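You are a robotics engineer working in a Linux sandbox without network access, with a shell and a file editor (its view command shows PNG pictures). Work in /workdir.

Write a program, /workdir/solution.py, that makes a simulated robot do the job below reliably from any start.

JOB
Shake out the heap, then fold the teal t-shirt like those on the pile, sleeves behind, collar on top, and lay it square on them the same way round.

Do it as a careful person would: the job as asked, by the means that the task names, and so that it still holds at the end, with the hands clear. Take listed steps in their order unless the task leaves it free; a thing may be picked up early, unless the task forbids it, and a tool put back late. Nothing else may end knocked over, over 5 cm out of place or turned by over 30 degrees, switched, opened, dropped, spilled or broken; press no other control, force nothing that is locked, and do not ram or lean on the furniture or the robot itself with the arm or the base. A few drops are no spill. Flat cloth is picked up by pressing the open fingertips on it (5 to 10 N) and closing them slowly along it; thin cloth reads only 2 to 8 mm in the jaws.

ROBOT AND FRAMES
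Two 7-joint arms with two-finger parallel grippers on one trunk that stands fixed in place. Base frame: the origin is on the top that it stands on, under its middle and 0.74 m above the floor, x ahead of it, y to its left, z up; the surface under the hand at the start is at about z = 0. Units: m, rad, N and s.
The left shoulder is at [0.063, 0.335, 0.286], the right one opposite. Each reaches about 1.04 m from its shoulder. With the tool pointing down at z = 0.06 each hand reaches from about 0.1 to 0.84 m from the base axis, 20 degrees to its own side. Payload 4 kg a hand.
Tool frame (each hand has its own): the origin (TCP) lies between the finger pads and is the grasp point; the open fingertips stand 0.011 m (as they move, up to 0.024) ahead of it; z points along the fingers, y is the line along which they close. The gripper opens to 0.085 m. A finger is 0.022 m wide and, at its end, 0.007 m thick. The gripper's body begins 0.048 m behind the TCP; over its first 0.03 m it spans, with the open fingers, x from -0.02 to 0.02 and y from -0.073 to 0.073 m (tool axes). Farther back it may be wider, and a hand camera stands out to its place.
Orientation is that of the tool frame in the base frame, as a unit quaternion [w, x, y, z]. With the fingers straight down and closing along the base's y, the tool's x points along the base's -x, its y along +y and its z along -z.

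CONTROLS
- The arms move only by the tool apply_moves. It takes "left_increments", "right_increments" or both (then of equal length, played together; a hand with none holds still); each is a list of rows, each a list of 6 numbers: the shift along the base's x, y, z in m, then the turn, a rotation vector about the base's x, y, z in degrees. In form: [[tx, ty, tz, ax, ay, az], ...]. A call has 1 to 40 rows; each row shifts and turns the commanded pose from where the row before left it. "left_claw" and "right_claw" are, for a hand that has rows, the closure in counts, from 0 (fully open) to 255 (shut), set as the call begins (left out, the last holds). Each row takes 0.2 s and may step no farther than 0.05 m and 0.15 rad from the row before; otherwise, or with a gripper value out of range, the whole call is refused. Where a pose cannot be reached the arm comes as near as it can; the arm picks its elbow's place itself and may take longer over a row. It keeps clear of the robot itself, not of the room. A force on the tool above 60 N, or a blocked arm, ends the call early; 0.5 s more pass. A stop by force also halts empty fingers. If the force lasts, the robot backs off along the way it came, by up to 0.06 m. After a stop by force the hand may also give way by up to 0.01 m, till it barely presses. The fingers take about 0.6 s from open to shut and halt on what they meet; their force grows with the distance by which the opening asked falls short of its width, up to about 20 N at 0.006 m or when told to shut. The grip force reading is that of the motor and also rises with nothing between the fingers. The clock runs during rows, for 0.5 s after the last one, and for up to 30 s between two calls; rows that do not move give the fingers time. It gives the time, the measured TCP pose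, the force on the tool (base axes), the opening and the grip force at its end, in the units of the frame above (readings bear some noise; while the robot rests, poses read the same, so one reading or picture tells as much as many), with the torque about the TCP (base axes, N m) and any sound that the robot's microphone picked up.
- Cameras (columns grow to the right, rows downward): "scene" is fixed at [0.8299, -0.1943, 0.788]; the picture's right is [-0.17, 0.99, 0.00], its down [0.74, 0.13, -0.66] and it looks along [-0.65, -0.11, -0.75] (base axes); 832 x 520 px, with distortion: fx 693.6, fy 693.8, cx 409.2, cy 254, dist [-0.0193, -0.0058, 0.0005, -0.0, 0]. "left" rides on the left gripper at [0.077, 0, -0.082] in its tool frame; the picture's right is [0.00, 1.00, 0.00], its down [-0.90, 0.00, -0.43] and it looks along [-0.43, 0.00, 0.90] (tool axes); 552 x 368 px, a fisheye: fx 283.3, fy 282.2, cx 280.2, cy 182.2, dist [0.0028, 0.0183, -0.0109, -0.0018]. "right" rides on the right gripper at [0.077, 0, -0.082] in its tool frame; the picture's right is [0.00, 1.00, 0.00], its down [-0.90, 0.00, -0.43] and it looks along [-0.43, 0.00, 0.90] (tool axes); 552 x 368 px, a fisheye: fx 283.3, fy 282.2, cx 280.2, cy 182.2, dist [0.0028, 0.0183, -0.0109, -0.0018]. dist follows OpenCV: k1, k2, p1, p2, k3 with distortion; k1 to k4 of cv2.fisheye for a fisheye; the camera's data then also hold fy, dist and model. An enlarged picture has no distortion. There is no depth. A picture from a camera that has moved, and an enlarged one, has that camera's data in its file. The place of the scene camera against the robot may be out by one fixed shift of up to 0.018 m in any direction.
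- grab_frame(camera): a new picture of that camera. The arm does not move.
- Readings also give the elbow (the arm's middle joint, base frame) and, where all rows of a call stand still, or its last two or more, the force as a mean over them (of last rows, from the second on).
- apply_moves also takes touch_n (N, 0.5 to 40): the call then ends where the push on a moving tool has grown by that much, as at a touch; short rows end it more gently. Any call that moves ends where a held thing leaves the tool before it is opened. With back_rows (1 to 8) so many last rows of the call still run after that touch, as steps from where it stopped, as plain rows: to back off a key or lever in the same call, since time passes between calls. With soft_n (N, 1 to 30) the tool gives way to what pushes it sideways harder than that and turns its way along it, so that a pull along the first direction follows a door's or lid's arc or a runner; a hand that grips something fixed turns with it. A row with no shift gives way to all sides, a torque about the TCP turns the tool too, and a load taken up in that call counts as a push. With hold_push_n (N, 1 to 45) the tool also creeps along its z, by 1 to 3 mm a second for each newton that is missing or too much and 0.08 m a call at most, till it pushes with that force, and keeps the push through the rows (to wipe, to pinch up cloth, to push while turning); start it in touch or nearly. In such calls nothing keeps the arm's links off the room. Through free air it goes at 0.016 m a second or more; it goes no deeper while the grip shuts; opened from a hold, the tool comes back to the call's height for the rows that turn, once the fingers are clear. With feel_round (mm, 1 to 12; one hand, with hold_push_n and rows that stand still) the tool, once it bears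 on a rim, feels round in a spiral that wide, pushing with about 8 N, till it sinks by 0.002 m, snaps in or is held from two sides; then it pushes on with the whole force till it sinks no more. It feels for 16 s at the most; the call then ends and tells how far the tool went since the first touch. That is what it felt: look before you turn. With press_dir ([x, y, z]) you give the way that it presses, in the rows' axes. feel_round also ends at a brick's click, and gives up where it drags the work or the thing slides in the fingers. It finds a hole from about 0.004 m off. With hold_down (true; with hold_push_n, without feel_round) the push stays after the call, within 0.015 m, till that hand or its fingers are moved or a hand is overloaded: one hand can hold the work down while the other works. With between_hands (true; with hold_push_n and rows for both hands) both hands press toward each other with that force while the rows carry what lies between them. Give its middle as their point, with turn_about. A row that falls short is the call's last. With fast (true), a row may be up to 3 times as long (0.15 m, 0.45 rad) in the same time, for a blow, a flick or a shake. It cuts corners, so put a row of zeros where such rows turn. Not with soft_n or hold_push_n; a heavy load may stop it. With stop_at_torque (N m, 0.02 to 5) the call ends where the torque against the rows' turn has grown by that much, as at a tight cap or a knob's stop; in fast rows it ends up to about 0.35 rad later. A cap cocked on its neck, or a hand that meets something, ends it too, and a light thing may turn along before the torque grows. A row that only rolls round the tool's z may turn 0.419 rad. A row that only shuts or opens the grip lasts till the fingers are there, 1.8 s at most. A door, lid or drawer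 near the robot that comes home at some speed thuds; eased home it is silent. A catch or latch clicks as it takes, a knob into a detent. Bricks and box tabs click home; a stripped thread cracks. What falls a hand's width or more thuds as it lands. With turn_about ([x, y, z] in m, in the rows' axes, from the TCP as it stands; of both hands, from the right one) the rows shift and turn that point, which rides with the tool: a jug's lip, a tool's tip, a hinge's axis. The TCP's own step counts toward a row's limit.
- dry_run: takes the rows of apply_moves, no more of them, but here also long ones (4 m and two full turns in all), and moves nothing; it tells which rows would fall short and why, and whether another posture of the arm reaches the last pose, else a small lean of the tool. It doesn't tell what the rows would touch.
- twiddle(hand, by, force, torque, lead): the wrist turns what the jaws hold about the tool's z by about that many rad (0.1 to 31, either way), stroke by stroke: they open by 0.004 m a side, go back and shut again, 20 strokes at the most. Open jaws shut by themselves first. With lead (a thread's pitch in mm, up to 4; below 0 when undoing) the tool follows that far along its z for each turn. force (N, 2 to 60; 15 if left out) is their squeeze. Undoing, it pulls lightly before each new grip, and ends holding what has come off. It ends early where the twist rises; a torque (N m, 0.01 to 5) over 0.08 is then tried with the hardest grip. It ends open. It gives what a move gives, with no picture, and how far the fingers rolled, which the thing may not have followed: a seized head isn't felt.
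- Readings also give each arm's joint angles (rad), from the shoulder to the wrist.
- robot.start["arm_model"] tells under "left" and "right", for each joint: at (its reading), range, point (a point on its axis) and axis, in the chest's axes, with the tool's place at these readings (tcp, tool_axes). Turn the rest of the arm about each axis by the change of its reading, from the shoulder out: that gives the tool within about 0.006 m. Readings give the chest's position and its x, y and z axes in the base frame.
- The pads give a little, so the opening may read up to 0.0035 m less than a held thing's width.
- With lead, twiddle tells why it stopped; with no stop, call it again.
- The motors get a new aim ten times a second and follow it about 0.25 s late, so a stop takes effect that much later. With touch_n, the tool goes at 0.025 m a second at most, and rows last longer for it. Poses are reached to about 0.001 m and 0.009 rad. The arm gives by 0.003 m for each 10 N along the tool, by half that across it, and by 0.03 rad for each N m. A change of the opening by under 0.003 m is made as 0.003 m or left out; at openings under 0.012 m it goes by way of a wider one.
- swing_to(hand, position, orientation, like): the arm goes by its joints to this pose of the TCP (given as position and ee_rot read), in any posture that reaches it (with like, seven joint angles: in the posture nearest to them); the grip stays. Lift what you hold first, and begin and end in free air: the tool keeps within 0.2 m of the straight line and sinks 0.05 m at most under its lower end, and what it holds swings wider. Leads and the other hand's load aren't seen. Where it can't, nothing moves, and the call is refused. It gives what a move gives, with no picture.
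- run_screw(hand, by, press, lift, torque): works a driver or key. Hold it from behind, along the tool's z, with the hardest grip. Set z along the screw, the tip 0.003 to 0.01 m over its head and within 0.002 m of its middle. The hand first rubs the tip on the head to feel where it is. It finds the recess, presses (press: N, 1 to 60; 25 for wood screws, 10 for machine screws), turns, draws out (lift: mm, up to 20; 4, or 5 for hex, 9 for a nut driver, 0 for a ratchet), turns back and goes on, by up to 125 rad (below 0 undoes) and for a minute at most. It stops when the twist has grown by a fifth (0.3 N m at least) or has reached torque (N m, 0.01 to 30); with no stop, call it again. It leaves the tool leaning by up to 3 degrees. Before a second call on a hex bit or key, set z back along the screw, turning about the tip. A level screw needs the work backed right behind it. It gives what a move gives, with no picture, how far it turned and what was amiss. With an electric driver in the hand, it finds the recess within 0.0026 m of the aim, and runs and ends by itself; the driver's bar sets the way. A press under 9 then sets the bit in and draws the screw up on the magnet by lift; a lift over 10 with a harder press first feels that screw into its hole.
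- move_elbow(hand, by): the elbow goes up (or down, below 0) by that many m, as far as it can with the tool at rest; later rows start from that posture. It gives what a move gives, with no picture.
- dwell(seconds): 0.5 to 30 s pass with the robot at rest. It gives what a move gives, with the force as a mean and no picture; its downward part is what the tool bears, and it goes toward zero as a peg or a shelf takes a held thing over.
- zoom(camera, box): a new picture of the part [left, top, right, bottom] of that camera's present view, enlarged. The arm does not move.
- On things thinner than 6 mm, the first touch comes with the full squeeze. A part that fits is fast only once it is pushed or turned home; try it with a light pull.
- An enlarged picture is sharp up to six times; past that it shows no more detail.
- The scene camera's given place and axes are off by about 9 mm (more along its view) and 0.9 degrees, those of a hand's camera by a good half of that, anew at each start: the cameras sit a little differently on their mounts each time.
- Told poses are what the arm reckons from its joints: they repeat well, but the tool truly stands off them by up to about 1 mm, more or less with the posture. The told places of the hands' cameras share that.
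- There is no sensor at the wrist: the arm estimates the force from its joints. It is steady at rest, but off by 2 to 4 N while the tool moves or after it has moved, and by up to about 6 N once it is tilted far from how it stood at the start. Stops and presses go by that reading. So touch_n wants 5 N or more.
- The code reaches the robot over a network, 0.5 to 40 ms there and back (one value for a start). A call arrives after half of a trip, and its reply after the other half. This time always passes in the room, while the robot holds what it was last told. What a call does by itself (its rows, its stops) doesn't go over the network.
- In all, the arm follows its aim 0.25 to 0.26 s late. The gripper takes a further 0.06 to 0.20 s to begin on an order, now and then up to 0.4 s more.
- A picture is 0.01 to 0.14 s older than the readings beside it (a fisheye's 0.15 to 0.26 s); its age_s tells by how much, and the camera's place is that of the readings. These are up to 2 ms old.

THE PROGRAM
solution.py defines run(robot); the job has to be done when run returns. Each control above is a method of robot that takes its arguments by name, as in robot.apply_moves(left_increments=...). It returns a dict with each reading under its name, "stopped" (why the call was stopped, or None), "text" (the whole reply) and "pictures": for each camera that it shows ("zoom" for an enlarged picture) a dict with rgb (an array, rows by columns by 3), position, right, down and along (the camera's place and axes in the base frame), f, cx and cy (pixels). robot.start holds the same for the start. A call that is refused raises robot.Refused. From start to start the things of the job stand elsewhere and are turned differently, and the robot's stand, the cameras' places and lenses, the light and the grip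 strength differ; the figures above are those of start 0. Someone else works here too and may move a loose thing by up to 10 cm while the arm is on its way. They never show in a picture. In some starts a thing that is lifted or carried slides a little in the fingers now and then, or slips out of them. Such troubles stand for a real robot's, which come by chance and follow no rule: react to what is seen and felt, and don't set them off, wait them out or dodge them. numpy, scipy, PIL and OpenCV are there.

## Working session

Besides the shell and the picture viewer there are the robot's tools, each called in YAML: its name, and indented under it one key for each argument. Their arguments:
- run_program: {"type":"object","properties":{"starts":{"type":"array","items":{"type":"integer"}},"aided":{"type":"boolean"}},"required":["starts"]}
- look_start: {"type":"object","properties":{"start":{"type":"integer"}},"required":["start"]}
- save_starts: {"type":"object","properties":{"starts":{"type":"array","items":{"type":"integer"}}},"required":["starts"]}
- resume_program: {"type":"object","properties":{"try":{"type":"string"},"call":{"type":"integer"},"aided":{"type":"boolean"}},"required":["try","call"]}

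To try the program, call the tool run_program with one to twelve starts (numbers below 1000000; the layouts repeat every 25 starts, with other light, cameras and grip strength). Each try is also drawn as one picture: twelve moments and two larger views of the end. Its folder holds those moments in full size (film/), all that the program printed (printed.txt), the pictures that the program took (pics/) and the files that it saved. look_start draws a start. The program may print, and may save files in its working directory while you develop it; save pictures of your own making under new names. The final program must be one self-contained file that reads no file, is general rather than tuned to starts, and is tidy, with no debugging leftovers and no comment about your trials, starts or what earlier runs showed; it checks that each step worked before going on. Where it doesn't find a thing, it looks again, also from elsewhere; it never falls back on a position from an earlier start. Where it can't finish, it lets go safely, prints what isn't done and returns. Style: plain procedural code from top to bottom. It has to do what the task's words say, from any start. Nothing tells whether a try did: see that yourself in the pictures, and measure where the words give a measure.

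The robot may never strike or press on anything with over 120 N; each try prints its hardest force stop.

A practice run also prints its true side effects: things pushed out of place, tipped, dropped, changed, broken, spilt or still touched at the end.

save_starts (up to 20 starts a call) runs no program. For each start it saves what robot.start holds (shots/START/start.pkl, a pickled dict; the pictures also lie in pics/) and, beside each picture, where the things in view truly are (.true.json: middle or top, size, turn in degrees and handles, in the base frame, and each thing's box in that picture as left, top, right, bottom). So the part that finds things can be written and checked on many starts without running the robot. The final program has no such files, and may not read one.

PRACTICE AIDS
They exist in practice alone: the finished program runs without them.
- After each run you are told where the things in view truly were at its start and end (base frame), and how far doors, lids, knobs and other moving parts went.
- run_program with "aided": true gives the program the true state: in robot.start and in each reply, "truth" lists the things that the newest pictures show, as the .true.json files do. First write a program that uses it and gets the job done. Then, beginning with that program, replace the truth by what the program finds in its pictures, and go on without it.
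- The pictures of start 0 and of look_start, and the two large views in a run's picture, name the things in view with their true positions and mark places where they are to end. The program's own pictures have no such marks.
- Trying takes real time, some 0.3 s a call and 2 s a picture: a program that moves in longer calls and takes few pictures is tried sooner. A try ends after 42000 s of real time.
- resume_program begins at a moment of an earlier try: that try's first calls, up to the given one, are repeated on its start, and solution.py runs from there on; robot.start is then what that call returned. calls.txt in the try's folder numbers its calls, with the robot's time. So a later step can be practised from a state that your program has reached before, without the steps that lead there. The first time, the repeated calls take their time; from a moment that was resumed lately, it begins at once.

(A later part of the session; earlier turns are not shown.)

```bash
cd /workdir; cat src/b_see.py
```

```text
# ---------------------------------------------------------------- seeing

def pixels(picture, points, mount=np.zeros(6)):
    """Where points show in a hand's fisheye picture; mount is the camera's shift and turn on its mount."""
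    frame = np.array([picture["right"], picture["down"], picture["along"]])
    local = ((points - np.array(picture["position"])) @ frame.T - mount[:3]) @ turn(mount[3:])
    radius = np.hypot(local[..., 0], local[..., 1]) + 1e-12
    angle = np.arctan2(radius, local[..., 2])
    bent = angle * np.polyval(np.r_[picture["dist"][::-1], 1], np.minimum(angle, 1.2) ** 2)
    return local[..., :2] * (bent / radius)[..., None] * [picture["f"], picture["fy"]] + [picture["cx"], picture["cy"]]


def take_picture(hand):
    """A picture from a hand's camera, once the arm has come to rest."""
    rig["reply"] = rig["robot"].dwell(seconds=0.5)
    return dict(rig["robot"].grab_frame(camera=hand)["pictures"][hand], hand=hand)


def plan_view(picture, height):
    """The picture redrawn as seen from straight above, true for things at this height."""
    points = np.dstack([PLAN, np.full(PLAN.shape[:2], height)])
    uv = pixels(picture, points, rig["mount"][picture["hand"]]).astype(np.float32)
    return cv2.remap(picture["rgb"], uv[..., 0], uv[..., 1], cv2.INTER_LINEAR).astype(np.float32)


def disc(radius):
    return cv2.getStructuringElement(cv2.MORPH_ELLIPSE, (2 * round(radius / CELL) + 1,) * 2)


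def teal_patches(view, region=True):
    """Filled masks of the teal things in a plan view, largest first."""
    colour = cv2.GaussianBlur(view, (0, 0), 0.7)
    teal = (colour[..., 1:].min(-1) - colour[..., 0]) / (colour.sum(-1) + 30) > 0.05
    teal = cv2.morphologyEx((teal & region).astype(np.uint8), cv2.MORPH_OPEN, disc(CELL))
    rims = sorted(cv2.findContours(teal, cv2.RETR_EXTERNAL, cv2.CHAIN_APPROX_NONE)[0], key=cv2.contourArea)[::-1]
    return [cv2.drawContours(np.zeros_like(teal), [rim], 0, 1, -1) for rim in rims
            if cv2.contourArea(rim) * CELL ** 2 > 0.002]


def outline(patch):
    """The rim of a patch, anticlockwise, with one point a cell."""
    rim = max(cv2.findContours(patch, cv2.RETR_EXTERNAL, cv2.CHAIN_APPROX_NONE)[0], key=len)[:, 0]
    rim = gaussian_filter1d(PLAN[rim[:, 1], rim[:, 0]], 1.2, axis=0, mode="wrap")
    if cv2.contourArea(rim.astype(np.float32), True) < 0:
        rim = rim[::-1]
    run_of = np.r_[0, np.cumsum(np.linalg.norm(np.diff(rim, axis=0), axis=1))]
    return np.stack([np.interp(np.arange(0, run_of[-1], CELL), run_of, column) for column in rim.T], 1)


def find_print(view, patch):
    """The white chest print on a patch as two points on its long axis, right one first, or None."""
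    inside = cv2.erode(patch, disc(0.012)) > 0
    if not inside.any():
        return None
    red = view[..., 0]
    cloth, brightest = np.median(red[inside]), np.percentile(red[inside], 99.7)
    if brightest < 1.45 * cloth:
        return None
    white = np.clip((red - cloth) / (brightest - cloth) - 0.3, 0, 0.5) * inside
    count, labels = cv2.connectedComponents(cv2.dilate((white > 0.1).astype(np.uint8), disc(0.012)))
    for label in sorted(range(1, count), key=lambda k: -white[labels == k].sum())[:3]:
        points, weights = PLAN[labels == label], white[labels == label]
        middle = np.average(points, axis=0, weights=weights)
        spread, directions = np.linalg.eigh(np.cov(points.T, aweights=weights, bias=True))
        if 0.006 ** 2 < spread[0] < 0.024 ** 2 and 0.028 ** 2 < spread[1] < 0.055 ** 2:
            arm = directions[:, 1] * np.sqrt(spread[1]) * (1 if directions[1, 1] > 0 else -1)
            return np.array([middle - arm, middle + arm])
    return None


def find_pile(picture, height):
    """The teal oblong with a print on it: its middle, yaw (from collar to fold), length, width and print."""
    view = plan_view(picture, height)
    for patch in teal_patches(view):
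        rim, mark = outline(patch), find_print(view, patch)
        _, sides, angle = cv2.minAreaRect(rim.astype(np.float32))
        if mark is None or patch.sum() * CELL ** 2 < 0.8 * np.prod(sides) or not 0.2 < min(sides) <= max(sides) < 0.45:
            continue
        yaw = near_angle(angle, bearing(mark[1] - mark[0]) - 90, 90)
        along, across = axes(yaw) @ (rim - mark.mean(0)).T
        left, right = (np.median(across[(abs(along) < 0.12) & (across * side > 0)]) for side in (1, -1))
        collar, fold = along.min(), np.median(along[(abs(across) < 0.1) & (along > 0)])
        middle = mark.mean(0) + np.array([collar + fold, left + right]) / 2 @ axes(yaw)
        return {"middle": middle, "yaw": yaw, "length": fold - collar, "width": left - right, "top": height,
                "print": mark, "near": rim[:, 1].min()}
    return None


def true_up_camera(pictures, height):
    """Fit the right camera's seat to views of the pile's print from all round; gives the pile's height."""
    seen = []
    for picture in pictures:
        view = plan_view(picture, height)
        for patch in teal_patches(view):
            mark = find_print(view, patch)
            if mark is not None and np.linalg.norm(mark - rig["pile"]["print"], axis=1).max() < 0.05:
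                seen.append((picture, pixels(picture, np.c_[mark, [height] * 2])))
    if len(seen) < 4:
        return None

    def misfit(x):
        mark = np.c_[x[6:10].reshape(2, 2), [x[10]] * 2]
        off = np.array([pixels(picture, mark, x[:6]) - uv for picture, uv in seen])
        return np.r_[off.mean(1).ravel() / 0.4, (off[:, 1] - off[:, 0]).ravel() / 1.5, x[:3] / 0.004, x[3:6] / 0.008]

    fit = least_squares(misfit, np.r_[np.zeros(6), rig["pile"]["print"].ravel(), height], x_scale=0.01)
    if np.abs(fit.fun).max() > 5:
        return None
    rig["mount"]["right"] = fit.x[:6]
    return fit.x[10]


def find_table_edge(picture):
    """x of the table's far edge: where its bright top ends, beside the pile."""
    x, y = PLAN[:, 0, 0], PLAN[0, :, 1]
    red = plan_view(picture, 0)[:, (y < rig["pile"]["near"] - 0.03) & (y > -0.65), 0]
    light = np.percentile(red, 60, axis=1)
    in_view = np.roll(red.min(1) > 0, -5) & (x > rig["pile"]["middle"][0] + 0.05)
    return x[np.argmin(gaussian_filter1d(light, 1.5, order=1) * in_view)]


def beside_pile():
    """Mask of the part of the plan view in which the shirt is worked on."""
    behind = PLAN[..., 0] < rig["pile"]["middle"][0] - rig["pile"]["length"] / 2 - 0.04
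    return (PLAN[..., 1] > -0.85) & ((PLAN[..., 1] < rig["pile"]["near"] - 0.015) | behind)


def grip_on_tip(patch, tip):
    """(x, y, yaw) for pinching a tip of cloth: a little inside it, closing where the cloth is narrowest."""
    cloth = PLAN[patch > 0]
    spot = cloth[np.linalg.norm(cloth - tip, axis=1) < 0.042].mean(0)
    near = cloth[np.linalg.norm(cloth - spot, axis=1) < 0.06] - spot
    yaw = min(range(0, 180, 10), key=lambda a: np.exp(-(near @ axes(a)[0] / 0.02) ** 2).sum())
    return spot[0], spot[1], yaw


def find_tip(patch):
    """The point of a patch that stands out farthest from its bulk, on the table and clear of the pile."""
    depth = cv2.distanceTransform(patch, cv2.DIST_L2, 5) * CELL
    bulk = depth >= min(0.05, 0.8 * depth.max())
    free = (PLAN[..., 0] < rig["edge"] - 0.015) & (PLAN[..., 1] < rig["pile"]["near"] - 0.04) & (PLAN[..., 1] > -0.73)
    for foot in (rig["shoulder"]["right"][:2], np.zeros(2)):
        free &= np.linalg.norm(PLAN - foot, axis=-1) > 0.17
    score = (1 + cv2.distanceTransform((~bulk).astype(np.uint8), cv2.DIST_L2, 5)) * patch * free
    return PLAN.reshape(-1, 2)[score.argmax()] if score.any() else None


def find_yoke(rim, reach=5):
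    """Indices of the two collar tips on an outline that shows the neck and both shoulders, or None.
    reach is how many points of HALF_YOKE beyond the neck have to match on each side."""
    count = len(rim)
    before, after = unit(rim - np.roll(rim, 7, 0)), unit(np.roll(rim, -7, 0) - rim)
    bend = np.arctan2(before[:, 0] * after[:, 1] - before[:, 1] * after[:, 0], (before * after).sum(1))
    tips = np.flatnonzero((bend > 0.5) & (bend >= np.max([np.roll(bend, k) for k in range(-6, 7)], axis=0)))
    half = HALF_YOKE[:reach + 1]
    shape = np.vstack([half[::-1] * [-1, 1], [[0, 0.019]], half]) @ [1, 1j]
    steps = np.round(np.array([0, 0.03, 0.07, 0.11, SHOULDER])[:reach] / CELL).astype(int)
    best, least = None, 0.0026 * reach
    for a in tips:
        for b in a + (tips - a) % count:
            if not 0.13 < (b - a) * CELL < 0.21:
                continue
            points = rim[np.r_[a - steps[::-1], a + (b - a) * np.arange(1, 4) // 4, b + steps] % count] @ [1, 1j]
            points, model = points - points.mean(), shape - shape.mean()
            points = points * np.exp(-1j * np.angle(points @ model.conj()))
            dip = (points[reach + 1] - (points[reach - 1] + points[reach + 3]) / 2).imag
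            misfit = np.sqrt(np.mean(np.abs(points - model) ** 2))
            if dip > 0.008 and misfit < least:
                best, least = (a, b), misfit
    return best


def find_shoulders(patch):
    """Each hand's (x, y, yaw) for pinching a shoulder, or None where they don't both lie free."""
    rim = outline(patch)
    yoke = find_yoke(rim)
    if yoke is None:
        return None
    spots = []
    for i in (yoke[0] - round(SHOULDER / CELL), yoke[1] + round(SHOULDER / CELL)):
        yaw = bearing(rim[(i + 12) % len(rim)] - rim[(i - 12) % len(rim)])
        spots.append(np.r_[rim[i % len(rim)] + 0.01 * axes(yaw)[1], yaw])
    right, left = sorted(spots, key=lambda spot: spot[1])
    if max(left[0], right[0]) > rig["edge"] - 0.02 or left[1] - right[1] < 0.05:
        return None
    return {hand: (x, y, near_angle(yaw, bearing(right - left), 180)) for hand, (x, y, yaw) in zip(HANDS, (left, right))}


def find_half_fold(view, patch):
    """A shirt lying front up with its lower half under it: middle of the fold, yaw toward it and length."""
    mark = find_print(view, patch)
    if mark is None:
        return None
    rim, chest = outline(patch), mark.mean(0)
    yaw = bearing(mark[1] - mark[0]) - 90
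    along, across = axes(yaw) @ (rim - chest).T
    on_fold = (along > 0) & (abs(across) < 0.15)
    slope, depth = np.polyfit(across[on_fold], along[on_fold], 1)
    bow = np.abs(along[on_fold] - depth - slope * across[on_fold]).max()
    if abs(yaw) > 20 or bow > 0.015 or min(across.max(), -across.min()) < 0.19:
        return None
    yaw -= np.degrees(np.arctan(slope)) / 2
    collar = np.array([-PRINT_DEPTH, 0])
    yoke = find_yoke(rim, 2)
    if yoke is not None:
        seen = axes(yaw) @ (rim[np.array(yoke) % len(rim)].mean(0) - chest)
        collar = seen if np.linalg.norm(seen - collar) < 0.025 else collar
    return {"fold": chest + np.array([depth, collar[1] / 2]) @ axes(yaw), "yaw": yaw, "length": depth - collar[0],
            "skew": slope}
```

```bash
cd /workdir; cat src/c_job.py; cat src/wrap.py; cat src/x1.py
```

```text
# ---------------------------------------------------------------- looking about

def look_down(y, height=0.46):
    """A picture from the right hand, high over the table at y, with the left arm out of the way."""
    move({"left": [parked("left") if y > -0.3 else at(0.38, 0.1, 0.3, -45)],
          "right": [at(0.355, y, height, 0, lean=12, firm=3)]}, 0.5, dict.fromkeys(HANDS, OPEN))
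    return take_picture("right")


def measure_pile(height):
    """Measure the pile from straight above, looking along the table until it shows."""
    last = [rig["pile"]["middle"][1]] if "pile" in rig else []
    for y in last + [0.1, -0.15, -0.4, 0.25]:
        pile = find_pile(look_down(y, 0.42), height)
        if pile and abs(pile["middle"][1] - y) > 0.05:
            pile = find_pile(look_down(min(pile["middle"][1], 0.25), 0.42), height)
        if pile:
            rig["pile"] = pile
            return
    raise RuntimeError("no pile of folded shirts is in sight")


def survey():
    """Find the pile and its height, true up the right camera, and find the table's edge."""
    for _ in range(3):
        measure_pile(0.04)
        pictures = [take_picture("right")]
        for yaw, lean, back, z in ((-30, 0, -0.03, 0.16), (60, 45, 0.16, 0.2), (150, 15, 0.0, 0.38)):
            move({"right": [at(*(rig["pile"]["print"].mean(0) - back * axes(yaw)[0]), z, yaw, lean, 3)]})
            pictures.append(take_picture("right"))
        pictures.append(look_down(-0.33))
        height = true_up_camera(pictures, 0.04)
        pile = height and find_pile(pictures[0], height)
        if pile:
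            rig["pile"] = pile
            rig["edge"] = find_table_edge(pictures[-1])
            return
    raise RuntimeError("the views of the pile don't agree")


def see_shirt(picture):
    """Plan view and patch of the shirt beside the pile; the patch is None where there is none."""
    pile = find_pile(picture, rig["pile"]["top"])
    if pile:
        shift = (pile["print"] - rig["pile"]["print"]).mean(0)
        if 0.015 < np.linalg.norm(shift) < 0.15:
            rig["pile"].update(middle=rig["pile"]["middle"] + shift, near=rig["pile"]["near"] + shift[1],
                               print=pile["print"])
    view = plan_view(picture, 0.004)
    patches = teal_patches(view, beside_pile())
    return view, patches[0] if patches else None


# ---------------------------------------------------------------- shaking out

def pick_up(hand, x, y, yaw, height=0.0):
    """Take the shirt with one hand, with the other out of the way."""
    yaw = near_angle(yaw, outward(hand, (x, y)), 180)
    move({hand: [at(x, y, 0.25, yaw)], OTHER[hand]: [parked(OTHER[hand])]}, 0.5)
    pinch({hand: (x, y, yaw)}, 0.075, height + 0.002)


def shake(hand):
    """Lift the shirt clear of the table with the hand that holds it, and shake it till it hangs out."""
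    x, y, z = where(hand)[:3]
    top = np.array([0.38, -0.25])
    yaw = outward(hand, top)
    move({hand: [at(x, y, max(z, 0.2), yaw), at(*(top + [x, y]) / 2, max(z, 0.55), yaw), at(*top, 0.88, yaw, 70)],
          OTHER[hand]: [parked(OTHER[hand])]}, 0.35)
    jerk = np.array([0, 0, 0.1, 0, 0, 0])
    play({hand: [-jerk, 0 * jerk, jerk, 0 * jerk] * 3}, fast=True)


def take_lowest_corner(hand):
    """Trail the hanging shirt on the table and pinch its end with the other hand; gives the free span."""
    other, side = OTHER[hand], SIDE[hand]
    landing, y = (-0.47, min(rig["pile"]["near"] - 0.03, -0.06)) if hand == "left" else (-0.2, -0.56)
    watching = at(0.38, y - side * 0.47, 0.28, -side * 90, lean=-20)
    move({hand: [at(0.33, landing, 0.8, outward(hand, (0.33, landing)), 70)]}, 0.3)
    for z in (0.6, 0.45, 0.3):
        yaw = outward(hand, (0.38, y))
        move({hand: [at(0.35, (landing + y) / 2, z + 0.02, yaw, 40), at(0.38, y, z, yaw, 40)],
              other: [parked(other), watching]}, 0.24, {other: OPEN})
        patches = teal_patches(plan_view(take_picture(other), 0.008), beside_pile())
        if not patches:
            continue
        rim = outline(patches[0])
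        tip = rim[np.argmin(side * rim[:, 1])]
        trail = side * (y - tip[1])
        if trail > 0.11:
            spot_x, spot_y, yaw = grip_on_tip(patches[0], tip)
            pinch({other: (spot_x, spot_y, np.clip(near_angle(yaw, -90, 180), -130, -50))}, 0.065, 0.001)
            return min(z + trail - 0.08, 0.72)
    raise RuntimeError("no end of the shirt trails on the table")


def spread(span):
    """Stretch the shirt between the hands, lower it beyond the table's edge and draw it in flat."""
    edge = rig["edge"]
    left = min(rig["pile"]["near"] - 0.04, -0.1, span / 2 - 0.42)
    right = max(left - span, -0.82)
    path = [(edge - 0.07, 0.55), (edge + 0.11, 0.5), (edge + 0.11, 0.23), (edge - 0.07, 0.08), (0.26, 0.08), (0.15, 0.18)]
    ways = {}
    for hand, y, end in (("left", left, left), ("right", right, max(right, -0.72))):
        now = where(hand)
        first = at(0.43, (now[1] + y) / 2, max(now[2], 0.3), -80)
        ways[hand] = [first] + [at(x, y, z, -85) for x, z in path] + [at(0.165, end, 0.02, -85)]
    move({hand: way[:3] for hand, way in ways.items()}, 0.3)
    move({hand: way[3:] for hand, way in ways.items()}, 0.245)
    let_go(HANDS, 0.05)


def shake_out(hand):
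    shake(hand)
    spread(take_lowest_corner(hand))


# ---------------------------------------------------------------- folding

def fold_in_half(shoulders, length):
    """Hang the shirt by its shoulders, lay its lower half down going out and the rest on it coming back.
    Gives the spots at which the shoulders then lie."""
    pinch(shoulders, 0.04)
    span = np.clip(np.linalg.norm(np.subtract(shoulders["left"], shoulders["right"])[:2]), 0.38, 0.42)
    middle = np.clip(rig["pile"]["near"] - 0.33, -0.47, -0.39)
    fold = rig["edge"] - 0.028
    upper = length - 0.059
    lower = SHIRT_LENGTH - length
    y = {hand: middle + SIDE[hand] * span / 2 for hand in HANDS}

    def both(*path):
        return {hand: [at(x, y[hand], z, -90, firm=firm) for x, z, firm in path] for hand in HANDS}

    ways = both((0.3, 0.6, 1), (fold - lower, 0.63, 1))
    move({hand: [at(*spot[:2], 0.2, spot[2])] + ways[hand] for hand, spot in shoulders.items()}, 0.3)
    set_jaws(dict.fromkeys(HANDS, 0))
    move(both((fold + 0.03, upper + 0.03, 1)), 0.2)
    move(both((fold - upper + 0.06, 0.06, 3), (fold - upper - 0.006, 0.006, 30)), 0.2)
    spots = {hand: (*where(hand)[:2], -90) for hand in HANDS}
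    let_go(HANDS, 0.035)
    return spots


def fold_onto_pile(half):
    """Lift the shirt along its left side fold, so that this side hangs behind it, and lay it on the pile:
    the right sleeve and side first, then the front over them."""
    pile = rig["pile"]
    side = (pile["width"] + EASE) / 2
    hem = SHIRT_LENGTH - half["length"]
    from_fold = {"left": -0.025, "right": 0.022 - min(hem, half["length"] - 0.035)}
    spots = {hand: (*(half["fold"] + np.array([from_fold[hand], side]) @ axes(half["yaw"])), half["yaw"])
             for hand in HANDS}
    pinch(spots, SIDE_GAP, 0.002)
    fold = (pile["length"] + half["length"]) / 4

    def both(*path):
        return {hand: [at(*(pile["middle"] + np.array([fold + from_fold[hand], across]) @ axes(pile["yaw"])),
                          pile["top"] + z, pile["yaw"], firm=firm) for across, z, firm in path] for hand in HANDS}

    ways = both((0.185 - side, 2 * side + 0.21, 1))
    move({hand: [at(x, y - 0.05, 0.2, yaw), at(x, y, 0.52, yaw)] + ways[hand] for hand, (x, y, yaw) in spots.items()},
         0.24)
    set_jaws(dict.fromkeys(HANDS, 0))
    move(both((-side - 0.022, 2 * side - 0.004, 1)), 0.18)
    move(both((-side - 0.012, 2 * side - 0.03, 1), (side - 0.072, 0.06, 3), (side - 0.017, 0.014, 30)), 0.18)
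    let_go(HANDS, 0.03)


def lies_square():
    """Whether the pile, with the shirt on it, has kept its outline and shows the print in its place."""
    pile = rig["pile"]
    now = find_pile(look_down(pile["middle"][1], 0.42), pile["top"] + 0.01)
    if now is None:
        return False
    shift = np.abs(axes(pile["yaw"]) @ (now["middle"] - pile["middle"]))
    overhang = shift + np.array([now["length"] - pile["length"], now["width"] - pile["width"]]) / 2
    return overhang.max() < 0.02 and np.abs(now["print"] - pile["print"]).max() < 0.025


def take_off_pile(tries):
    """Pinch the shirt where it lies on the pile, at another place each time."""
    pile = rig["pile"]
    place = np.array([(-0.1, 0.08), (0, 0), (0.09, 0.07), (0, -0.08)][tries % 4])
    pick_up("left", *(pile["middle"] + place @ axes(pile["yaw"])), pile["yaw"], pile["top"])


# ---------------------------------------------------------------- the job

def next_step(job):
    """See how things stand and do the step that follows from it; gives True when the job is done."""
    holding = [hand for hand in HANDS if holds(hand)]
    spots, job["shoulders"] = job["shoulders"], None
    if holding:
        if rig["reply"][OTHER[holding[0]] + "_finger_gap"] < 0.025:
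            let_go([OTHER[holding[0]]])
        shake_out(holding[0])
        job["shaken"] = True
        return False

    view, patch = see_shirt(look_down(-0.39 if job["shaken"] else -0.33))
    if patch is None:
        job["searches"] += 1
        take_off_pile(job["searches"] - 1)
        return False

    length = rig["pile"]["length"] + EASE
    half = find_half_fold(view, patch) if job["shaken"] else None
    if half and abs(half["length"] - length) < 0.011 + 0.002 * job["refolds"] and abs(half["skew"]) < 0.09:
        measure_pile(rig["pile"]["top"])
        fold_onto_pile(half)
        return lies_square()

    back_up = spots and find_print(view, patch) is None
    shoulders = find_shoulders(patch) if job["shaken"] and not back_up else None
    if half and spots:
        job["refolds"] += 1
        job["longer"] = np.clip(job["longer"] + 0.8 * (length - half["length"]), -0.04, 0.04)
        shoulders = spots
    if shoulders:
        job["shoulders"] = fold_in_half(shoulders, length + job["longer"])
        return False

    # A shirt that came down on its face is turned round by taking its left end with the right hand.
    tip = find_tip(patch * (PLAN[..., 1] > spots["left"][1] - 0.1) if back_up else patch)
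    if tip is None:
        raise RuntimeError("no part of the shirt lies within reach")
    pick_up("left" if tip[1] > -0.36 and not back_up else "right", *grip_on_tip(patch, tip))
    return False


def stand_clear():
    """Put down on the table whatever is still held, and take both hands up and away."""
    holding = [hand for hand in HANDS if holds(hand)]
    if holding:
        hand = holding[0]
        let_go([OTHER[hand]])
        yaw = outward(hand, (0.36, -0.3))
        move({hand: [at(0.36, -0.25, 0.8, yaw, 60), at(0.36, -0.3, 0.12, yaw)], OTHER[hand]: [parked(OTHER[hand])]}, 0.24)
    let_go(HANDS, OPEN)
    move({hand: [parked(hand)] for hand in HANDS})


def run(robot):
    model = robot.start["arm_model"]
    joints = {hand: np.array(model[hand]["point"]) + robot.start["chest position"] for hand in HANDS}
    chain = np.vstack([np.array(model["left"]["point"])[1::2], model["left"]["tcp"]])
    rig.clear()
    rig.update(robot=robot, reply=robot.start, aim={}, mount=dict.fromkeys(HANDS, np.zeros(6)),
               shoulder={hand: np.r_[joints[hand][0, :2], joints[hand][1, 2]] for hand in HANDS},
               links=np.linalg.norm(np.diff(chain, axis=0), axis=1))
    read_aims()
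    job = {"shaken": False, "shoulders": None, "longer": 0.0, "refolds": 0, "searches": 0}
    done = False
    for _ in range(STEPS):
        try:
            if "edge" not in rig:
                survey()
            done = next_step(job)
        except (RuntimeError, robot.Refused) as trouble:
            print("A step failed:", trouble)
        if done:
            break
    try:
        stand_clear()
    except (RuntimeError, robot.Refused) as trouble:
        print("The hands could not be taken away:", trouble)
    print("The shirt lies folded on the pile." if done else "Not done: the shirt does not lie neatly folded on the pile.")


# ======================= dev wrapper =======================
import os, time, pickle, inspect
np.set_printoptions(precision=3, suppress=True, linewidth=220, legacy="1.25")
_run = run
D = dict(n=0, calls=0, t0=time.time(), limit=1e9)
class Stop(Exception): pass
def log(*a):
    with open("log.txt", "a") as f: print(*a, file=f)
def short(v):
    if isinstance(v, dict): return {k: short(x) for k, x in v.items()} if "rgb" not in v else "pic"
    if isinstance(v, np.ndarray): return np.round(v, 4).tolist() if v.size < 20 else "arr"
    if isinstance(v, (list, tuple)): return [short(x) for x in v]
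    if isinstance(v, (float, np.floating)): return round(float(v), 4)
    return v
class Proxy:
    def __init__(s, r):
        s.r = r; s.Refused = r.Refused; s.start = r.start
        if "arm_model" not in s.start:
            z = pickle.load(open("/workdir/shots/0/start.pkl", "rb")); s.start = {**z, **s.start}
    def __getattr__(s, name):
        def f(**k):
            r = getattr(s.r, name)(**k); D["calls"] += 1
            who = [x.function for x in inspect.stack(0)[1:] if x.function not in ("play", "follow", "move", "f", "g", "take_picture")][:2]
            if name == "grab_frame":
                D["n"] += 1; cam = k["camera"]; tag = f"p{D['n']:03d}_{cam}_{D.pop('tag', None) or who[-1]}"
                pickle.dump((dict(r["pictures"][cam], hand=cam, mount=rig["mount"].get(cam)), r.get("truth")), open(tag + ".pkl", "wb"))
                log("  ", tag, "call", D["calls"], *[(t["own_corners"], t["neck"], t["lies_open"], t["top_z"]) for t in r.get("truth") or [] if "neck" in t])
            else:
                log(f"[{time.time()-D['t0']:.0f}s t={r['t']:.1f} c{D['calls']}] {'<'.join(who)}", *[f"| {h[0]} {np.array(r[h+'_position'])} F{np.round(r[h+'_ft_force']).astype(int)} g{r[h+'_finger_gap']*1000:.1f}/{r[h+'_gripper_force']:.0f} q{np.round(r[h+'_joint angles'],1)}" for h in HANDS])
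                if r["stopped"]: log("   !! stopped", r["stopped"])
                for key in r:
                    if "reach" in key or "sound" in key or "slid" in key: log("   !!", key, r[key])
                new = set(r) - D.setdefault("keys", set(r))
                if new: log("   !! new keys", {x: r[x] for x in new})
                if r["t"] > D["limit"]: raise Stop()
            return r
        return f
def traced(name):
    fn = globals()[name]
    def g(*a, **k):
        r = fn(*a, **k); log("  ->", name, short(r)); return r
    globals()[name] = g
def snap(tag, *cams):
    for c in cams: D["tag"] = tag; rig["robot"].grab_frame(camera=c)
def run(robot):
    D["start"] = int(os.getcwd().split("start")[-1].split("_")[0])
    for n in ("find_pile", "true_up_camera", "find_table_edge", "find_tip", "grip_on_tip", "find_shoulders", "find_half_fold", "take_lowest_corner", "lies_square"):
        if n in globals(): traced(n)
    try:
        experiment(Proxy(robot))
    except Stop:
        print("dev time limit")
    log("mount", rig["mount"]["right"])
def experiment(robot):
    global SIDE_GAP, move, stand_clear
    D["limit"] = 135
    k = D["start"] // 25 % 4
    if k == 1: SIDE_GAP = 0.03
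    _move = move
    def move(ways, speed=0.45, gaps=None):
        _move(ways, speed, gaps)
        who = inspect.stack(0)[1].function
        if who in ("fold_in_half", "fold_onto_pile"): snap(who, "right")
        if who == "spread": snap(who, "scene")
    def stand_clear():
        p = rig["pile"]; m = p["middle"]
        _move({"right": [at(m[0], m[1] - 0.22, 0.07, 90, 40)]}); snap("side", "right")
        if k >= 2:
            _move({"right": [at(m[0], m[1] - 0.2, 0.16, 90)]}, gaps={"right": 0.085})
            for a in (-0.06, 0.09):
                q = m + np.array([a, -0.115]) @ axes(p["yaw"])
                _move({"right": [at(*q, 0.11, 90, firm=30), at(*q, p["top"] + 0.01, 90, firm=30)]}, 0.24)
                _move({"right": [at(*q, p["top"] - 0.006, 90, firm=30)]}, 0.05)
                _move({"right": [at(*q, 0.11, 90, firm=30)]}, 0.24)
            _move({"right": [at(m[0], m[1] - 0.2, 0.16, 90), at(m[0], m[1] - 0.22, 0.07, 90, 40)]}); snap("side2", "right")
    _run(robot)
```

```bash
cd /workdir/runs; ls 010_start108; head -60 010_start108/log.txt | cut -c1-330
```

```text
calls.txt
film
film.png
log.txt
p001_right_measure_pile.pkl
p002_right_run.pkl
p003_right_run.pkl
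p004_right_run.pkl
p005_right_run.pkl
p006_right_survey.pkl
p007_right_next_step.pkl
p008_right_shake_out.pkl
p009_scene_spread.pkl
p010_scene_spread.pkl
p011_right_next_step.pkl
p012_right_side.pkl
pics
printed.txt
solution.py
[2s t=3.8 c1] look_down<measure_pile | l [0.36  0.419 0.324] F[-1  0  1] g85.2/0 q[ 0.5 -0.   0.8  1.8 -0.   1.3  0.3] | r [0.351 0.099 0.444] F[ 1  0 -2] g85.2/0 q[ 0.8  0.5 -0.5  0.8  0.4  1.8 -1.2]
[3s t=4.8 c2] look_down<measure_pile | l [0.36  0.419 0.324] F[-1  0  1] g85.2/0 q[ 0.5 -0.   0.8  1.8 -0.   1.3  0.3] | r [0.351 0.099 0.444] F[ 1  1 -2] g85.2/0 q[ 0.8  0.5 -0.5  0.8  0.4  1.8 -1.2]
   !! new keys {'left_mean force': [-1.25, 0.38, 0.9], 'right_mean force': [0.99, 0.56, -2.0]}
   p001_right_measure_pile call 3 ([[0.347, -0.199, 0.009], [0.382, -0.302, 0.001], [0.253, -0.208, 0.008], [0.424, -0.218, 0.001]], [0.325, -0.4, 0.004], 0.12, 0.131)
  -> find_pile {'middle': [0.3713, 0.1218], 'yaw': -0.0, 'length': 0.3439, 'width': 0.2677, 'top': 0.04, 'print': [[0.3852, 0.0856], [0.3873, 0.1627]], 'near': -0.014}
[5s t=6.0 c4] survey<run | l [0.36  0.419 0.324] F[-1  0  1] g85.2/0 q[ 0.5 -0.   0.8  1.8 -0.   1.3  0.3] | r [0.351 0.099 0.444] F[ 1  1 -2] g85.2/0 q[ 0.8  0.5 -0.5  0.8  0.4  1.8 -1.2]
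   !! new keys {'left_mean force': [-1.25, 0.38, 0.9], 'right_mean force': [0.96, 0.58, -2.01]}
   p002_right_run call 5 ([[0.347, -0.199, 0.009], [0.382, -0.302, 0.001], [0.253, -0.208, 0.008], [0.424, -0.218, 0.001]], [0.325, -0.4, 0.004], 0.12, 0.131)
[7s t=7.9 c6] survey<run | l [0.36  0.419 0.324] F[-1  0  1] g85.2/0 q[ 0.5 -0.   0.8  1.8 -0.   1.3  0.3] | r [0.412 0.11  0.184] F[ 1 -1 -1] g85.2/0 q[ 0.7  0.7 -0.4  1.2  0.3  1.2 -1.6]
[7s t=8.9 c7] survey<run | l [0.36  0.419 0.324] F[-1  0  1] g85.2/0 q[ 0.5 -0.   0.8  1.8 -0.   1.3  0.3] | r [0.412 0.11  0.184] F[ 1 -1 -1] g85.2/0 q[ 0.7  0.7 -0.4  1.2  0.3  1.2 -1.6]
   !! new keys {'left_mean force': [-1.26, 0.39, 0.87], 'right_mean force': [1.29, -0.68, -1.4]}
   p003_right_run call 8 ([[0.347, -0.199, 0.009], [0.382, -0.302, 0.001], [0.253, -0.208, 0.008], [0.424, -0.218, 0.001]], [0.325, -0.4, 0.004], 0.12, 0.131)
[10s t=11.6 c9] survey<run | l [0.36  0.42  0.324] F[-1  0  1] g85.2/0 q[ 0.5 -0.   0.8  1.8 -0.   1.3  0.3] | r [ 0.3   -0.026  0.22 ] F[ 2  0 -2] g85.2/0 q[-0.6  0.2 -1.5  2.4  0.6  0.1 -0.4]
[10s t=12.6 c10] survey<run | l [0.36  0.419 0.324] F[-1  0  1] g85.2/0 q[ 0.5 -0.   0.8  1.8 -0.   1.3  0.3] | r [ 0.3   -0.026  0.22 ] F[ 2 -1 -2] g85.2/0 q[-0.5  0.2 -1.5  2.4  0.6  0.2 -0.4]
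   !! new keys {'left_mean force': [-1.27, 0.43, 0.9], 'right_mean force': [2.19, -0.95, -2.27]}
   p004_right_run call 11 ([[0.347, -0.199, 0.009], [0.382, -0.302, 0.001], [0.253, -0.208, 0.008], [0.424, -0.218, 0.001]], [0.325, -0.4, 0.004], 0.12, 0.131)
[13s t=15.3 c12] survey<run | l [0.36  0.419 0.324] F[-1  0  1] g85.2/0 q[ 0.5 -0.   0.8  1.8 -0.   1.3  0.3] | r [0.393 0.12  0.402] F[ 0  0 -2] g85.2/0 q[ 0.5  0.9 -1.5  0.6  0.8  2.   1.3]
[13s t=16.4 c13] survey<run | l [0.36  0.419 0.324] F[-1  0  1] g85.2/0 q[ 0.5 -0.   0.8  1.8 -0.   1.3  0.3] | r [0.392 0.121 0.403] F[ 1  1 -1] g85.2/0 q[ 0.5  0.9 -1.5  0.6  0.8  2.   1.3]
   !! new keys {'left_mean force': [-1.26, 0.45, 0.9], 'right_mean force': [0.68, 0.85, -1.13]}
   p005_right_run call 14 ([[0.347, -0.199, 0.009], [0.382, -0.302, 0.001], [0.253, -0.208, 0.008], [0.424, -0.218, 0.001]], [0.325, -0.4, 0.004], 0.12, 0.131)
[16s t=20.0 c15] look_down<survey | l [0.38  0.101 0.324] F[ 0 -1  0] g85.2/0 q[ 0.9  0.2  0.4  1.6 -0.1  1.4  0.3] | r [ 0.35  -0.329  0.483] F[ 0  1 -1] g85.2/0 q[-1.2 -0.3 -0.7  1.5 -0.3  1.7  0.4]
[17s t=21.0 c16] look_down<survey | l [0.38  0.101 0.324] F[ 0 -1  0] g85.2/0 q[ 0.9  0.2  0.4  1.6 -0.1  1.4  0.3] | r [ 0.35  -0.329  0.483] F[ 0  1 -1] g85.2/0 q[-1.2 -0.3 -0.7  1.5 -0.3  1.7  0.4]
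   !! new keys {'left_mean force': [0.5, -1.37, -0.34], 'right_mean force': [-0.07, 0.87, -1.33]}
   p006_right_survey call 17 ([[0.347, -0.199, 0.009], [0.382, -0.302, 0.001], [0.253, -0.208, 0.008], [0.424, -0.218, 0.001]], [0.325, -0.4, 0.004], 0.12, 0.131)
  -> true_up_camera 0.0345
  -> find_pile {'middle': [0.3691, 0.1176], 'yaw': -0.0494, 'length': 0.3459, 'width': 0.269, 'top': 0.0345, 'print': [[0.3837, 0.0815], [0.3863, 0.159]], 'near': -0.02}
  -> find_table_edge 0.576
[19s t=22.9 c18] look_down<next_step | l [0.38  0.1   0.324] F[-1  0 -1] g85.2/0 q[ 0.9  0.2  0.4  1.6 -0.1  1.4  0.3] | r [ 0.35  -0.329  0.483] F[ 0  2 -1] g85.2/0 q[-1.2 -0.3 -0.7  1.5 -0.3  1.7  0.4]
[20s t=23.9 c19] look_down<next_step | l [0.38  0.1   0.324] F[-1  0  0] g85.2/0 q[ 0.9  0.2  0.4  1.6 -0.1  1.4  0.3] | r [ 0.35  -0.329  0.483] F[ 0  2 -1] g85.2/0 q[-1.2 -0.3 -0.7  1.5 -0.3  1.7  0.4]
   !! new keys {'left_mean force': [-1.02, 0.26, -0.52], 'right_mean force': [0.49, 1.57, -1.38]}
   p007_right_next_step call 20 ([[0.347, -0.199, 0.009], [0.382, -0.302, 0.001], [0.253, -0.208, 0.008], [0.424, -0.218, 0.001]], [0.325, -0.4, 0.004], 0.12, 0.131)
  -> find_pile {'middle': [0.3694, 0.1087], 'yaw': -1.1879, 'length': 0.3437, 'width': 0.2839, 'top': 0.0345, 'print': [[0.384, 0.0821], [0.3863, 0.1584]], 'near': -0.038}
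  -> find_tip [0.232, -0.222]
  -> grip_on_tip [0.2511, -0.2338, 130]
[23s t=26.8 c21] pick_up<next_step | l [ 0.251 -0.233  0.274] F[-1 -1 -1] g85.2/0 q[ 1.3  0.7  0.2  0.9 -0.2  1.5 -0.3] | r [ 0.3   -0.717  0.325] F[ 1  2 -2] g85.2/0 q[-1.4  0.4 -0.5  1.4  0.2  1.4 -0.7]
[24s t=28.5 c22] pinch<pick_up | l [ 0.251 -0.234  0.157] F[0 0 0] g75.1/0 q[ 1.4  0.8  0.2  1.1 -0.2  1.2 -0.3] | r [ 0.3   -0.718  0.325] F[ 1  2 -2] g85.2/0 q[-1.4  0.4 -0.5  1.4  0.2  1.4 -0.7]
[29s t=29.7 c23] pinch<pick_up | l [ 0.251 -0.234  0.038] F[-1  0  0] g75.1/0 q[ 1.3  0.9  0.2  1.3 -0.2  1.  -0.2] | r [ 0.3   -0.718  0.325] F[ 1  2 -1] g85.2/0 q[-1.4  0.4 -0.5  1.4  0.2  1.4 -0.7]
[50s t=30.8 c24] pinch<pick_up | l [ 0.251 -0.234  0.016] F[-1 -1  2] g75.1/0 q[ 1.3  1.   0.2  1.3 -0.2  0.9 -0.2] | r [ 0.3   -0.718  0.325] F[ 1  2 -2] g85.2/0 q[-1.4  0.4 -0.5  1.4  0.2  1.4 -0.7]
[83s t=32.4 c25] pinch<pick_up | l [ 0.251 -0.234  0.026] F[-1 -1  3] g13.2/1 q[ 1.3  1.   0.2  1.3 -0.2  0.9 -0.2] | r [ 0.3   -0.718  0.325] F[ 1  2 -2] g85.2/0 q[-1.4  0.4 -0.5  1.4  0.2  1.4 -0.7]
[179s t=36.6 c26] shake<shake_out | l [ 0.368 -0.23   0.883] F[-2 -1 -1] g6.0/14 q[ 1.1  0.3  0.2  0.4 -0.2  1.   0.1] | r [ 0.3   -0.72   0.324] F[ 0  0 -1] g85.2/0 q[-1.4  0.4 -0.5  1.4  0.2  1.4 -0.7]
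[308s t=43.6 c27] shake<shake_out | l [ 0.368 -0.229  0.882] F[ 0 -1 -3] g6.0/14 q[ 1.1  0.3  0.2  0.5 -0.2  1.   0. ] | r [ 0.3   -0.72   0.324] F[ 0  0 -1] g85.2/0 q[-1.4  0.4 -0.5  1.4  0.2  1.4 -0.7]
[356s t=46.0 c28] take_lowest_corner<shake_out | l [ 0.323 -0.446  0.801] F[-3 -2 -3] g6.0/14 q[ 1.3  0.6  0.2  0.5 -0.2  0.5  0.1] | r [ 0.3   -0.72   0.324] F[ 0  1 -1] g85.2/0 q[-1.4  0.4 -0.5  1.4  0.2  1.4 -0.7]
[429s t=49.7 c29] take_lowest_corner<shake_out | l [ 0.37  -0.048  0.617] F[ 0  0 -1] g6.0/14 q[ 1.3 -0.   0.4  1.2  0.   1.2 -0. ] | r [ 0.38  -0.535  0.303] F[ 2  0 -1] g85.2/0 q[-1.2  0.3 -0.6  1.6  0.   1.4 -1. ]
[450s t=50.7 c30] take_lowest_corner<shake_out | l [ 0.37  -0.048  0.617] F[ 0  0 -1] g6.0/14 q[ 1.3 -0.   0.4  1.2  0.   1.2 -0. ] | r [ 0.38  -0.535  0.303] F[ 2  0 -1] g85.2/0 q[-1.2  0.3 -0.6  1.6  0.   1.4 -1. ]
   !! new keys {'left_mean force': [0.56, -0.14, -0.91], 'right_mean force': [1.86, 0.14, -1.4]}
   p008_right_shake_out call 31 ([[0.409, -0.193, 0.021], [0.356, -0.044, 0.122], [0.378, -0.046, 0.59], [0.335, -0.091, 0.002]], [0.377, 0.028, 0.341], 0.08, 0.632)
  -> grip_on_tip [0.4073, -0.1607, 90]
[511s t=53.7 c32] pinch<take_lowest_corner | l [ 0.37  -0.048  0.617] F[ 0  0 -1] g6.0/14 q[ 1.3 -0.   0.4  1.2  0.   1.2 -0. ] | r [ 0.407 -0.161  0.155] F[ 1 -1 -1] g65.3/0 q[-0.   0.5 -0.6  1.9  0.3  0.9 -2.3]
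[535s t=54.9 c33] pinch<take_lowest_corner | l [ 0.37  -0.048  0.617] F[-1 -1 -1] g6.0/14 q[ 1.3 -0.   0.4  1.2  0.   1.2 -0. ] | r [ 0.407 -0.161  0.038] F[ 0  1 -1] g65.3/0 q[ 0.1  0.7 -0.4  2.   0.5  0.5 -2.5]
[561s t=56.0 c34] pinch<take_lowest_corner | l [ 0.37  -0.048  0.617] F[-1 -1 -1] g6.0/14 q[ 1.3 -0.   0.4  1.2  0.   1.2 -0. ] | r [ 0.407 -0.16   0.019] F[0 0 3] g65.5/1 q[ 0.2  0.7 -0.4  2.1  0.6  0.5 -2.6]
[593s t=57.4 c35] pinch<take_lowest_corner | l [ 0.37  -0.048  0.617] F[-1 -1 -1] g6.0/14 q[ 1.3 -0.   0.4  1.2  0.   1.2 -0. ] | r [ 0.407 -0.16   0.026] F[0 1 2] g4.8/43 q[ 0.1  0.7 -0.4  2.1  0.6  0.5 -2.6]
  -> take_lowest_corner 0.6437
[703s t=62.4 c36] spread<shake_out | l [ 0.673 -0.091  0.519] F[ 0 -1 -2] g4.8/43 q[ 0.7  0.7  0.5  0.5 -0.5  1.3  1. ] | r [ 0.673 -0.735  0.519] F[ 0  1 -2] g4.8/43 q[-0.7  0.7 -0.6  0.4  0.5  1.4 -1. ]
   p009_scene_spread call 37 ([[0.68, -0.771, 0.524], [0.709, -0.495, 0.171], [0.691, -0.084, 0.5], [0.63, -0.523, 0.045]], [0.667, -0.197, 0.23], 0.18, 0.531)
[945s t=68.5 c38] spread<shake_out | l [ 0.165 -0.1    0.044] F[0 0 1] g4.8/43 q[ 1.7  0.7  0.5  1.9 -0.5  0.7  0.6] | r [ 0.165 -0.72   0.044] F[ 0  2 -1] g4.8/43 q[-1.7  0.7 -0.5  2.   0.6  0.6 -0.7]
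   p010_scene_spread call 39 ([[0.17, -0.756, 0.03], [0.363, -0.509, 0.015], [0.17, -0.084, 0.021], [0.489, -0.553, 0.009]], [0.346, -0.207, 0.002], 0.49, 0.053)
[968s t=69.8 c40] set_jaws<let_go | l [ 0.165 -0.1    0.044] F[0 0 0] g50.4/0 q[ 1.7  0.7  0.5  1.9 -0.5  0.7  0.6] | r [ 0.165 -0.72   0.044] F[ 0  1 -1] g50.4/0 q[-1.7  0.7 -0.5  2.   0.6  0.6 -0.7]
   !! new keys {'left_mean force': [-0.07, -0.07, 0.47], 'right_mean force': [0.14, 1.12, -1.14]}
[983s t=71.0 c41] let_go<spread | l [ 0.165 -0.1    0.175] F[0 1 1] g50.4/0 q[ 1.8  0.5  0.6  1.7 -0.3  1.   0.5] | r [ 0.165 -0.719  0.174] F[ 1  1 -2] g50.4/0 q[-1.8  0.5 -0.7  1.8  0.4  1.  -0.6]
[1021s t=74.3 c42] look_down<next_step | l [0.38  0.1   0.324] F[ 0 -2  1] g85.2/0 q[ 1.4  0.3  1.   1.6 -0.2  1.4  0.4] | r [ 0.35  -0.391  0.484] F[ 0  0 -1] g85.2/0 q[-1.6 -0.3 -0.9  1.4 -0.4  1.8  0.7]
```

```bash
cd /workdir/runs; head -12 010_start171/log.txt | cut -c1-500; echo; cat 010_start107/log.txt | head -20 | cut -c1-330
```

```text
[2s t=2.6 c1] look_down<measure_pile | l [0.409 0.185 0.353] F[-1  2 -1] g85.3/0 q[ 0.7  0.2  0.4  1.5 -0.1  1.4  1.3] | r [ 0.366 -0.161  0.379] F[ 0 -2  1] g85.3/0 q[ 2.8 -0.9  1.1  1.5  0.8  2.   3.1]
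   !! right hand out of reach, approached as far as the arm can row 5 (row 5: joint 6, 7 at its end (1 is at the shoulder); short by 0.018 m and 0.122 rad)
[2s t=3.6 c2] look_down<measure_pile | l [0.404 0.208 0.35 ] F[-1  2  0] g85.3/0 q[ 0.7  0.1  0.4  1.6 -0.1  1.4  1.1] | r [ 0.365 -0.159  0.379] F[ 1 -2  1] g85.3/0 q[ 2.8 -0.9  1.1  1.5  0.8  2.   3.1]
   !! right hand out of reach, approached as far as the arm can row 1 (row 1: joint 6, 7 at its end (1 is at the shoulder); short by 0.025 m and 0.157 rad)
[3s t=4.3 c3] look_down<measure_pile | l [0.4   0.23  0.348] F[-1 -1  1] g85.3/0 q[ 0.7  0.1  0.5  1.6 -0.   1.4  1. ] | r [ 0.364 -0.156  0.379] F[ 1 -2  1] g85.3/0 q[ 2.8 -0.9  1.1  1.5  0.8  2.   3.1]
   !! right hand out of reach, approached as far as the arm can row 1 (row 1: joint 6, 7 at its end (1 is at the shoulder); short by 0.025 m and 0.157 rad)
[4s t=5.0 c4] look_down<measure_pile | l [0.396 0.249 0.345] F[-2  0  1] g85.3/0 q[ 0.7  0.1  0.5  1.7 -0.   1.4  1. ] | r [ 0.362 -0.154  0.377] F[ 1 -2  1] g85.3/0 q[ 2.8 -0.9  1.1  1.5  0.8  2.   3.1]
   !! right hand out of reach, approached as far as the arm can row 1 (row 1: joint 6, 7 at its end (1 is at the shoulder); short by 0.025 m and 0.157 rad)
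[4s t=5.9 c5] look_down<measure_pile | l [0.392 0.266 0.343] F[0 0 0] g85.3/0 q[ 0.6  0.1  0.5  1.7 -0.   1.4  0.9] | r [ 0.361 -0.151  0.377] F[ 1 -2  1] g85.3/0 q[ 2.8 -0.9  1.1  1.5  0.8  2.   3.1]
   !! right hand out of reach, approached as far as the arm can row 1 (row 1: joint 6, 7 at its end (1 is at the shoulder); short by 0.024 m and 0.157 rad)
[5s t=7.4 c6] look_down<measure_pile | l [0.388 0.282 0.341] F[ 0  1 -1] g85.3/0 q[ 0.6  0.   0.5  1.7 -0.   1.4  0.8] | r [ 0.36  -0.149  0.378] F[ 1 -2  1] g85.3/0 q[ 2.9 -0.9  1.1  1.5  0.8  2.   3.1]
   !! right hand out of reach, approached as far as the arm can row 1 (row 1: joint 6, 7 at its end (1 is at the shoulder); short by 0.024 m and 0.157 rad)

[2s t=3.8 c1] look_down<measure_pile | l [0.36  0.42  0.324] F[ 1 -2  0] g85.3/0 q[ 0.2  0.   0.5  1.8 -0.   1.3  0.3] | r [0.351 0.099 0.444] F[ 1 -2  0] g85.3/0 q[ 1.   0.5 -0.1  0.8  0.2  1.8 -1.1]
[3s t=4.8 c2] look_down<measure_pile | l [0.36  0.42  0.324] F[ 1 -1  1] g85.3/0 q[ 0.2  0.   0.5  1.8 -0.   1.3  0.3] | r [0.351 0.099 0.443] F[ 1 -2  0] g85.3/0 q[ 1.   0.5 -0.1  0.8  0.2  1.8 -1.1]
   !! new keys {'left_mean force': [1.34, -1.37, 0.6], 'right_mean force': [0.58, -1.7, -0.03]}
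   p001_right_measure_pile call 3 ([[0.347, -0.199, 0.009], [0.382, -0.302, 0.001], [0.253, -0.208, 0.008], [0.424, -0.218, 0.001]], [0.325, -0.4, 0.004], 0.12, 0.131)
  -> find_pile None
[5s t=6.9 c4] look_down<measure_pile | l [0.36  0.42  0.325] F[2 0 0] g85.3/0 q[ 0.2  0.   0.5  1.8 -0.   1.3  0.3] | r [ 0.35  -0.148  0.444] F[ 1 -1  1] g85.3/0 q[ 0.6 -0.1 -0.   1.5  0.1  1.5 -0.7]
[6s t=7.9 c5] look_down<measure_pile | l [0.36  0.42  0.325] F[1 0 0] g85.3/0 q[ 0.2  0.   0.5  1.8 -0.   1.3  0.3] | r [ 0.35  -0.148  0.444] F[ 1 -1  1] g85.3/0 q[ 0.6 -0.1 -0.   1.5  0.1  1.5 -0.7]
   !! new keys {'left_mean force': [1.52, -0.51, 0.35], 'right_mean force': [0.83, -0.92, 0.98]}
   p002_right_measure_pile call 6 ([[0.347, -0.199, 0.009], [0.382, -0.302, 0.001], [0.253, -0.208, 0.008], [0.424, -0.218, 0.001]], [0.325, -0.4, 0.004], 0.12, 0.131)
  -> find_pile None
[8s t=10.3 c7] look_down<measure_pile | l [0.381 0.102 0.325] F[0 0 0] g85.3/0 q[ 0.7  0.2  0.1  1.6 -0.   1.4  0.2] | r [ 0.351 -0.399  0.444] F[ 0 -1  1] g85.3/0 q[ 0.4 -0.2  0.5  1.6  0.1  1.5  0.1]
[9s t=11.3 c8] look_down<measure_pile | l [0.381 0.101 0.325] F[0 0 0] g85.3/0 q[ 0.7  0.2  0.1  1.6 -0.   1.4  0.2] | r [ 0.351 -0.399  0.444] F[ 0 -1  1] g85.3/0 q[ 0.4 -0.2  0.5  1.6  0.1  1.5  0.1]
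   !! new keys {'left_mean force': [-0.17, -0.21, 0.22], 'right_mean force': [0.52, -0.58, 0.55]}
   p003_right_measure_pile call 9 ([[0.347, -0.199, 0.009], [0.382, -0.302, 0.001], [0.253, -0.208, 0.008], [0.424, -0.218, 0.001]], [0.325, -0.4, 0.004], 0.12, 0.131)
  -> find_pile None
[12s t=14.9 c10] look_down<measure_pile | l [0.361 0.419 0.325] F[ 1  0 -1] g85.3/0 q[ 0.2  0.   0.5  1.8 -0.   1.3  0.3] | r [0.35  0.246 0.443] F[ 1  1 -1] g85.3/0 q[ 1.2  0.7 -0.1  0.4  0.3  1.7 -1.2]
[13s t=15.9 c11] look_down<measure_pile | l [0.361 0.419 0.325] F[ 1  0 -1] g85.3/0 q[ 0.2  0.   0.5  1.8 -0.   1.3  0.3] | r [0.35  0.246 0.443] F[ 1  1 -1] g85.3/0 q[ 1.2  0.7 -0.1  0.4  0.3  1.7 -1.2]
   !! new keys {'left_mean force': [0.62, -0.25, -0.61], 'right_mean force': [1.26, 1.0, -0.99]}
   p004_right_measure_pile call 12 ([[0.347, -0.199, 0.009], [0.382, -0.302, 0.001], [0.253, -0.208, 0.008], [0.424, -0.218, 0.001]], [0.325, -0.4, 0.004], 0.12, 0.131)
  -> find_pile None
```

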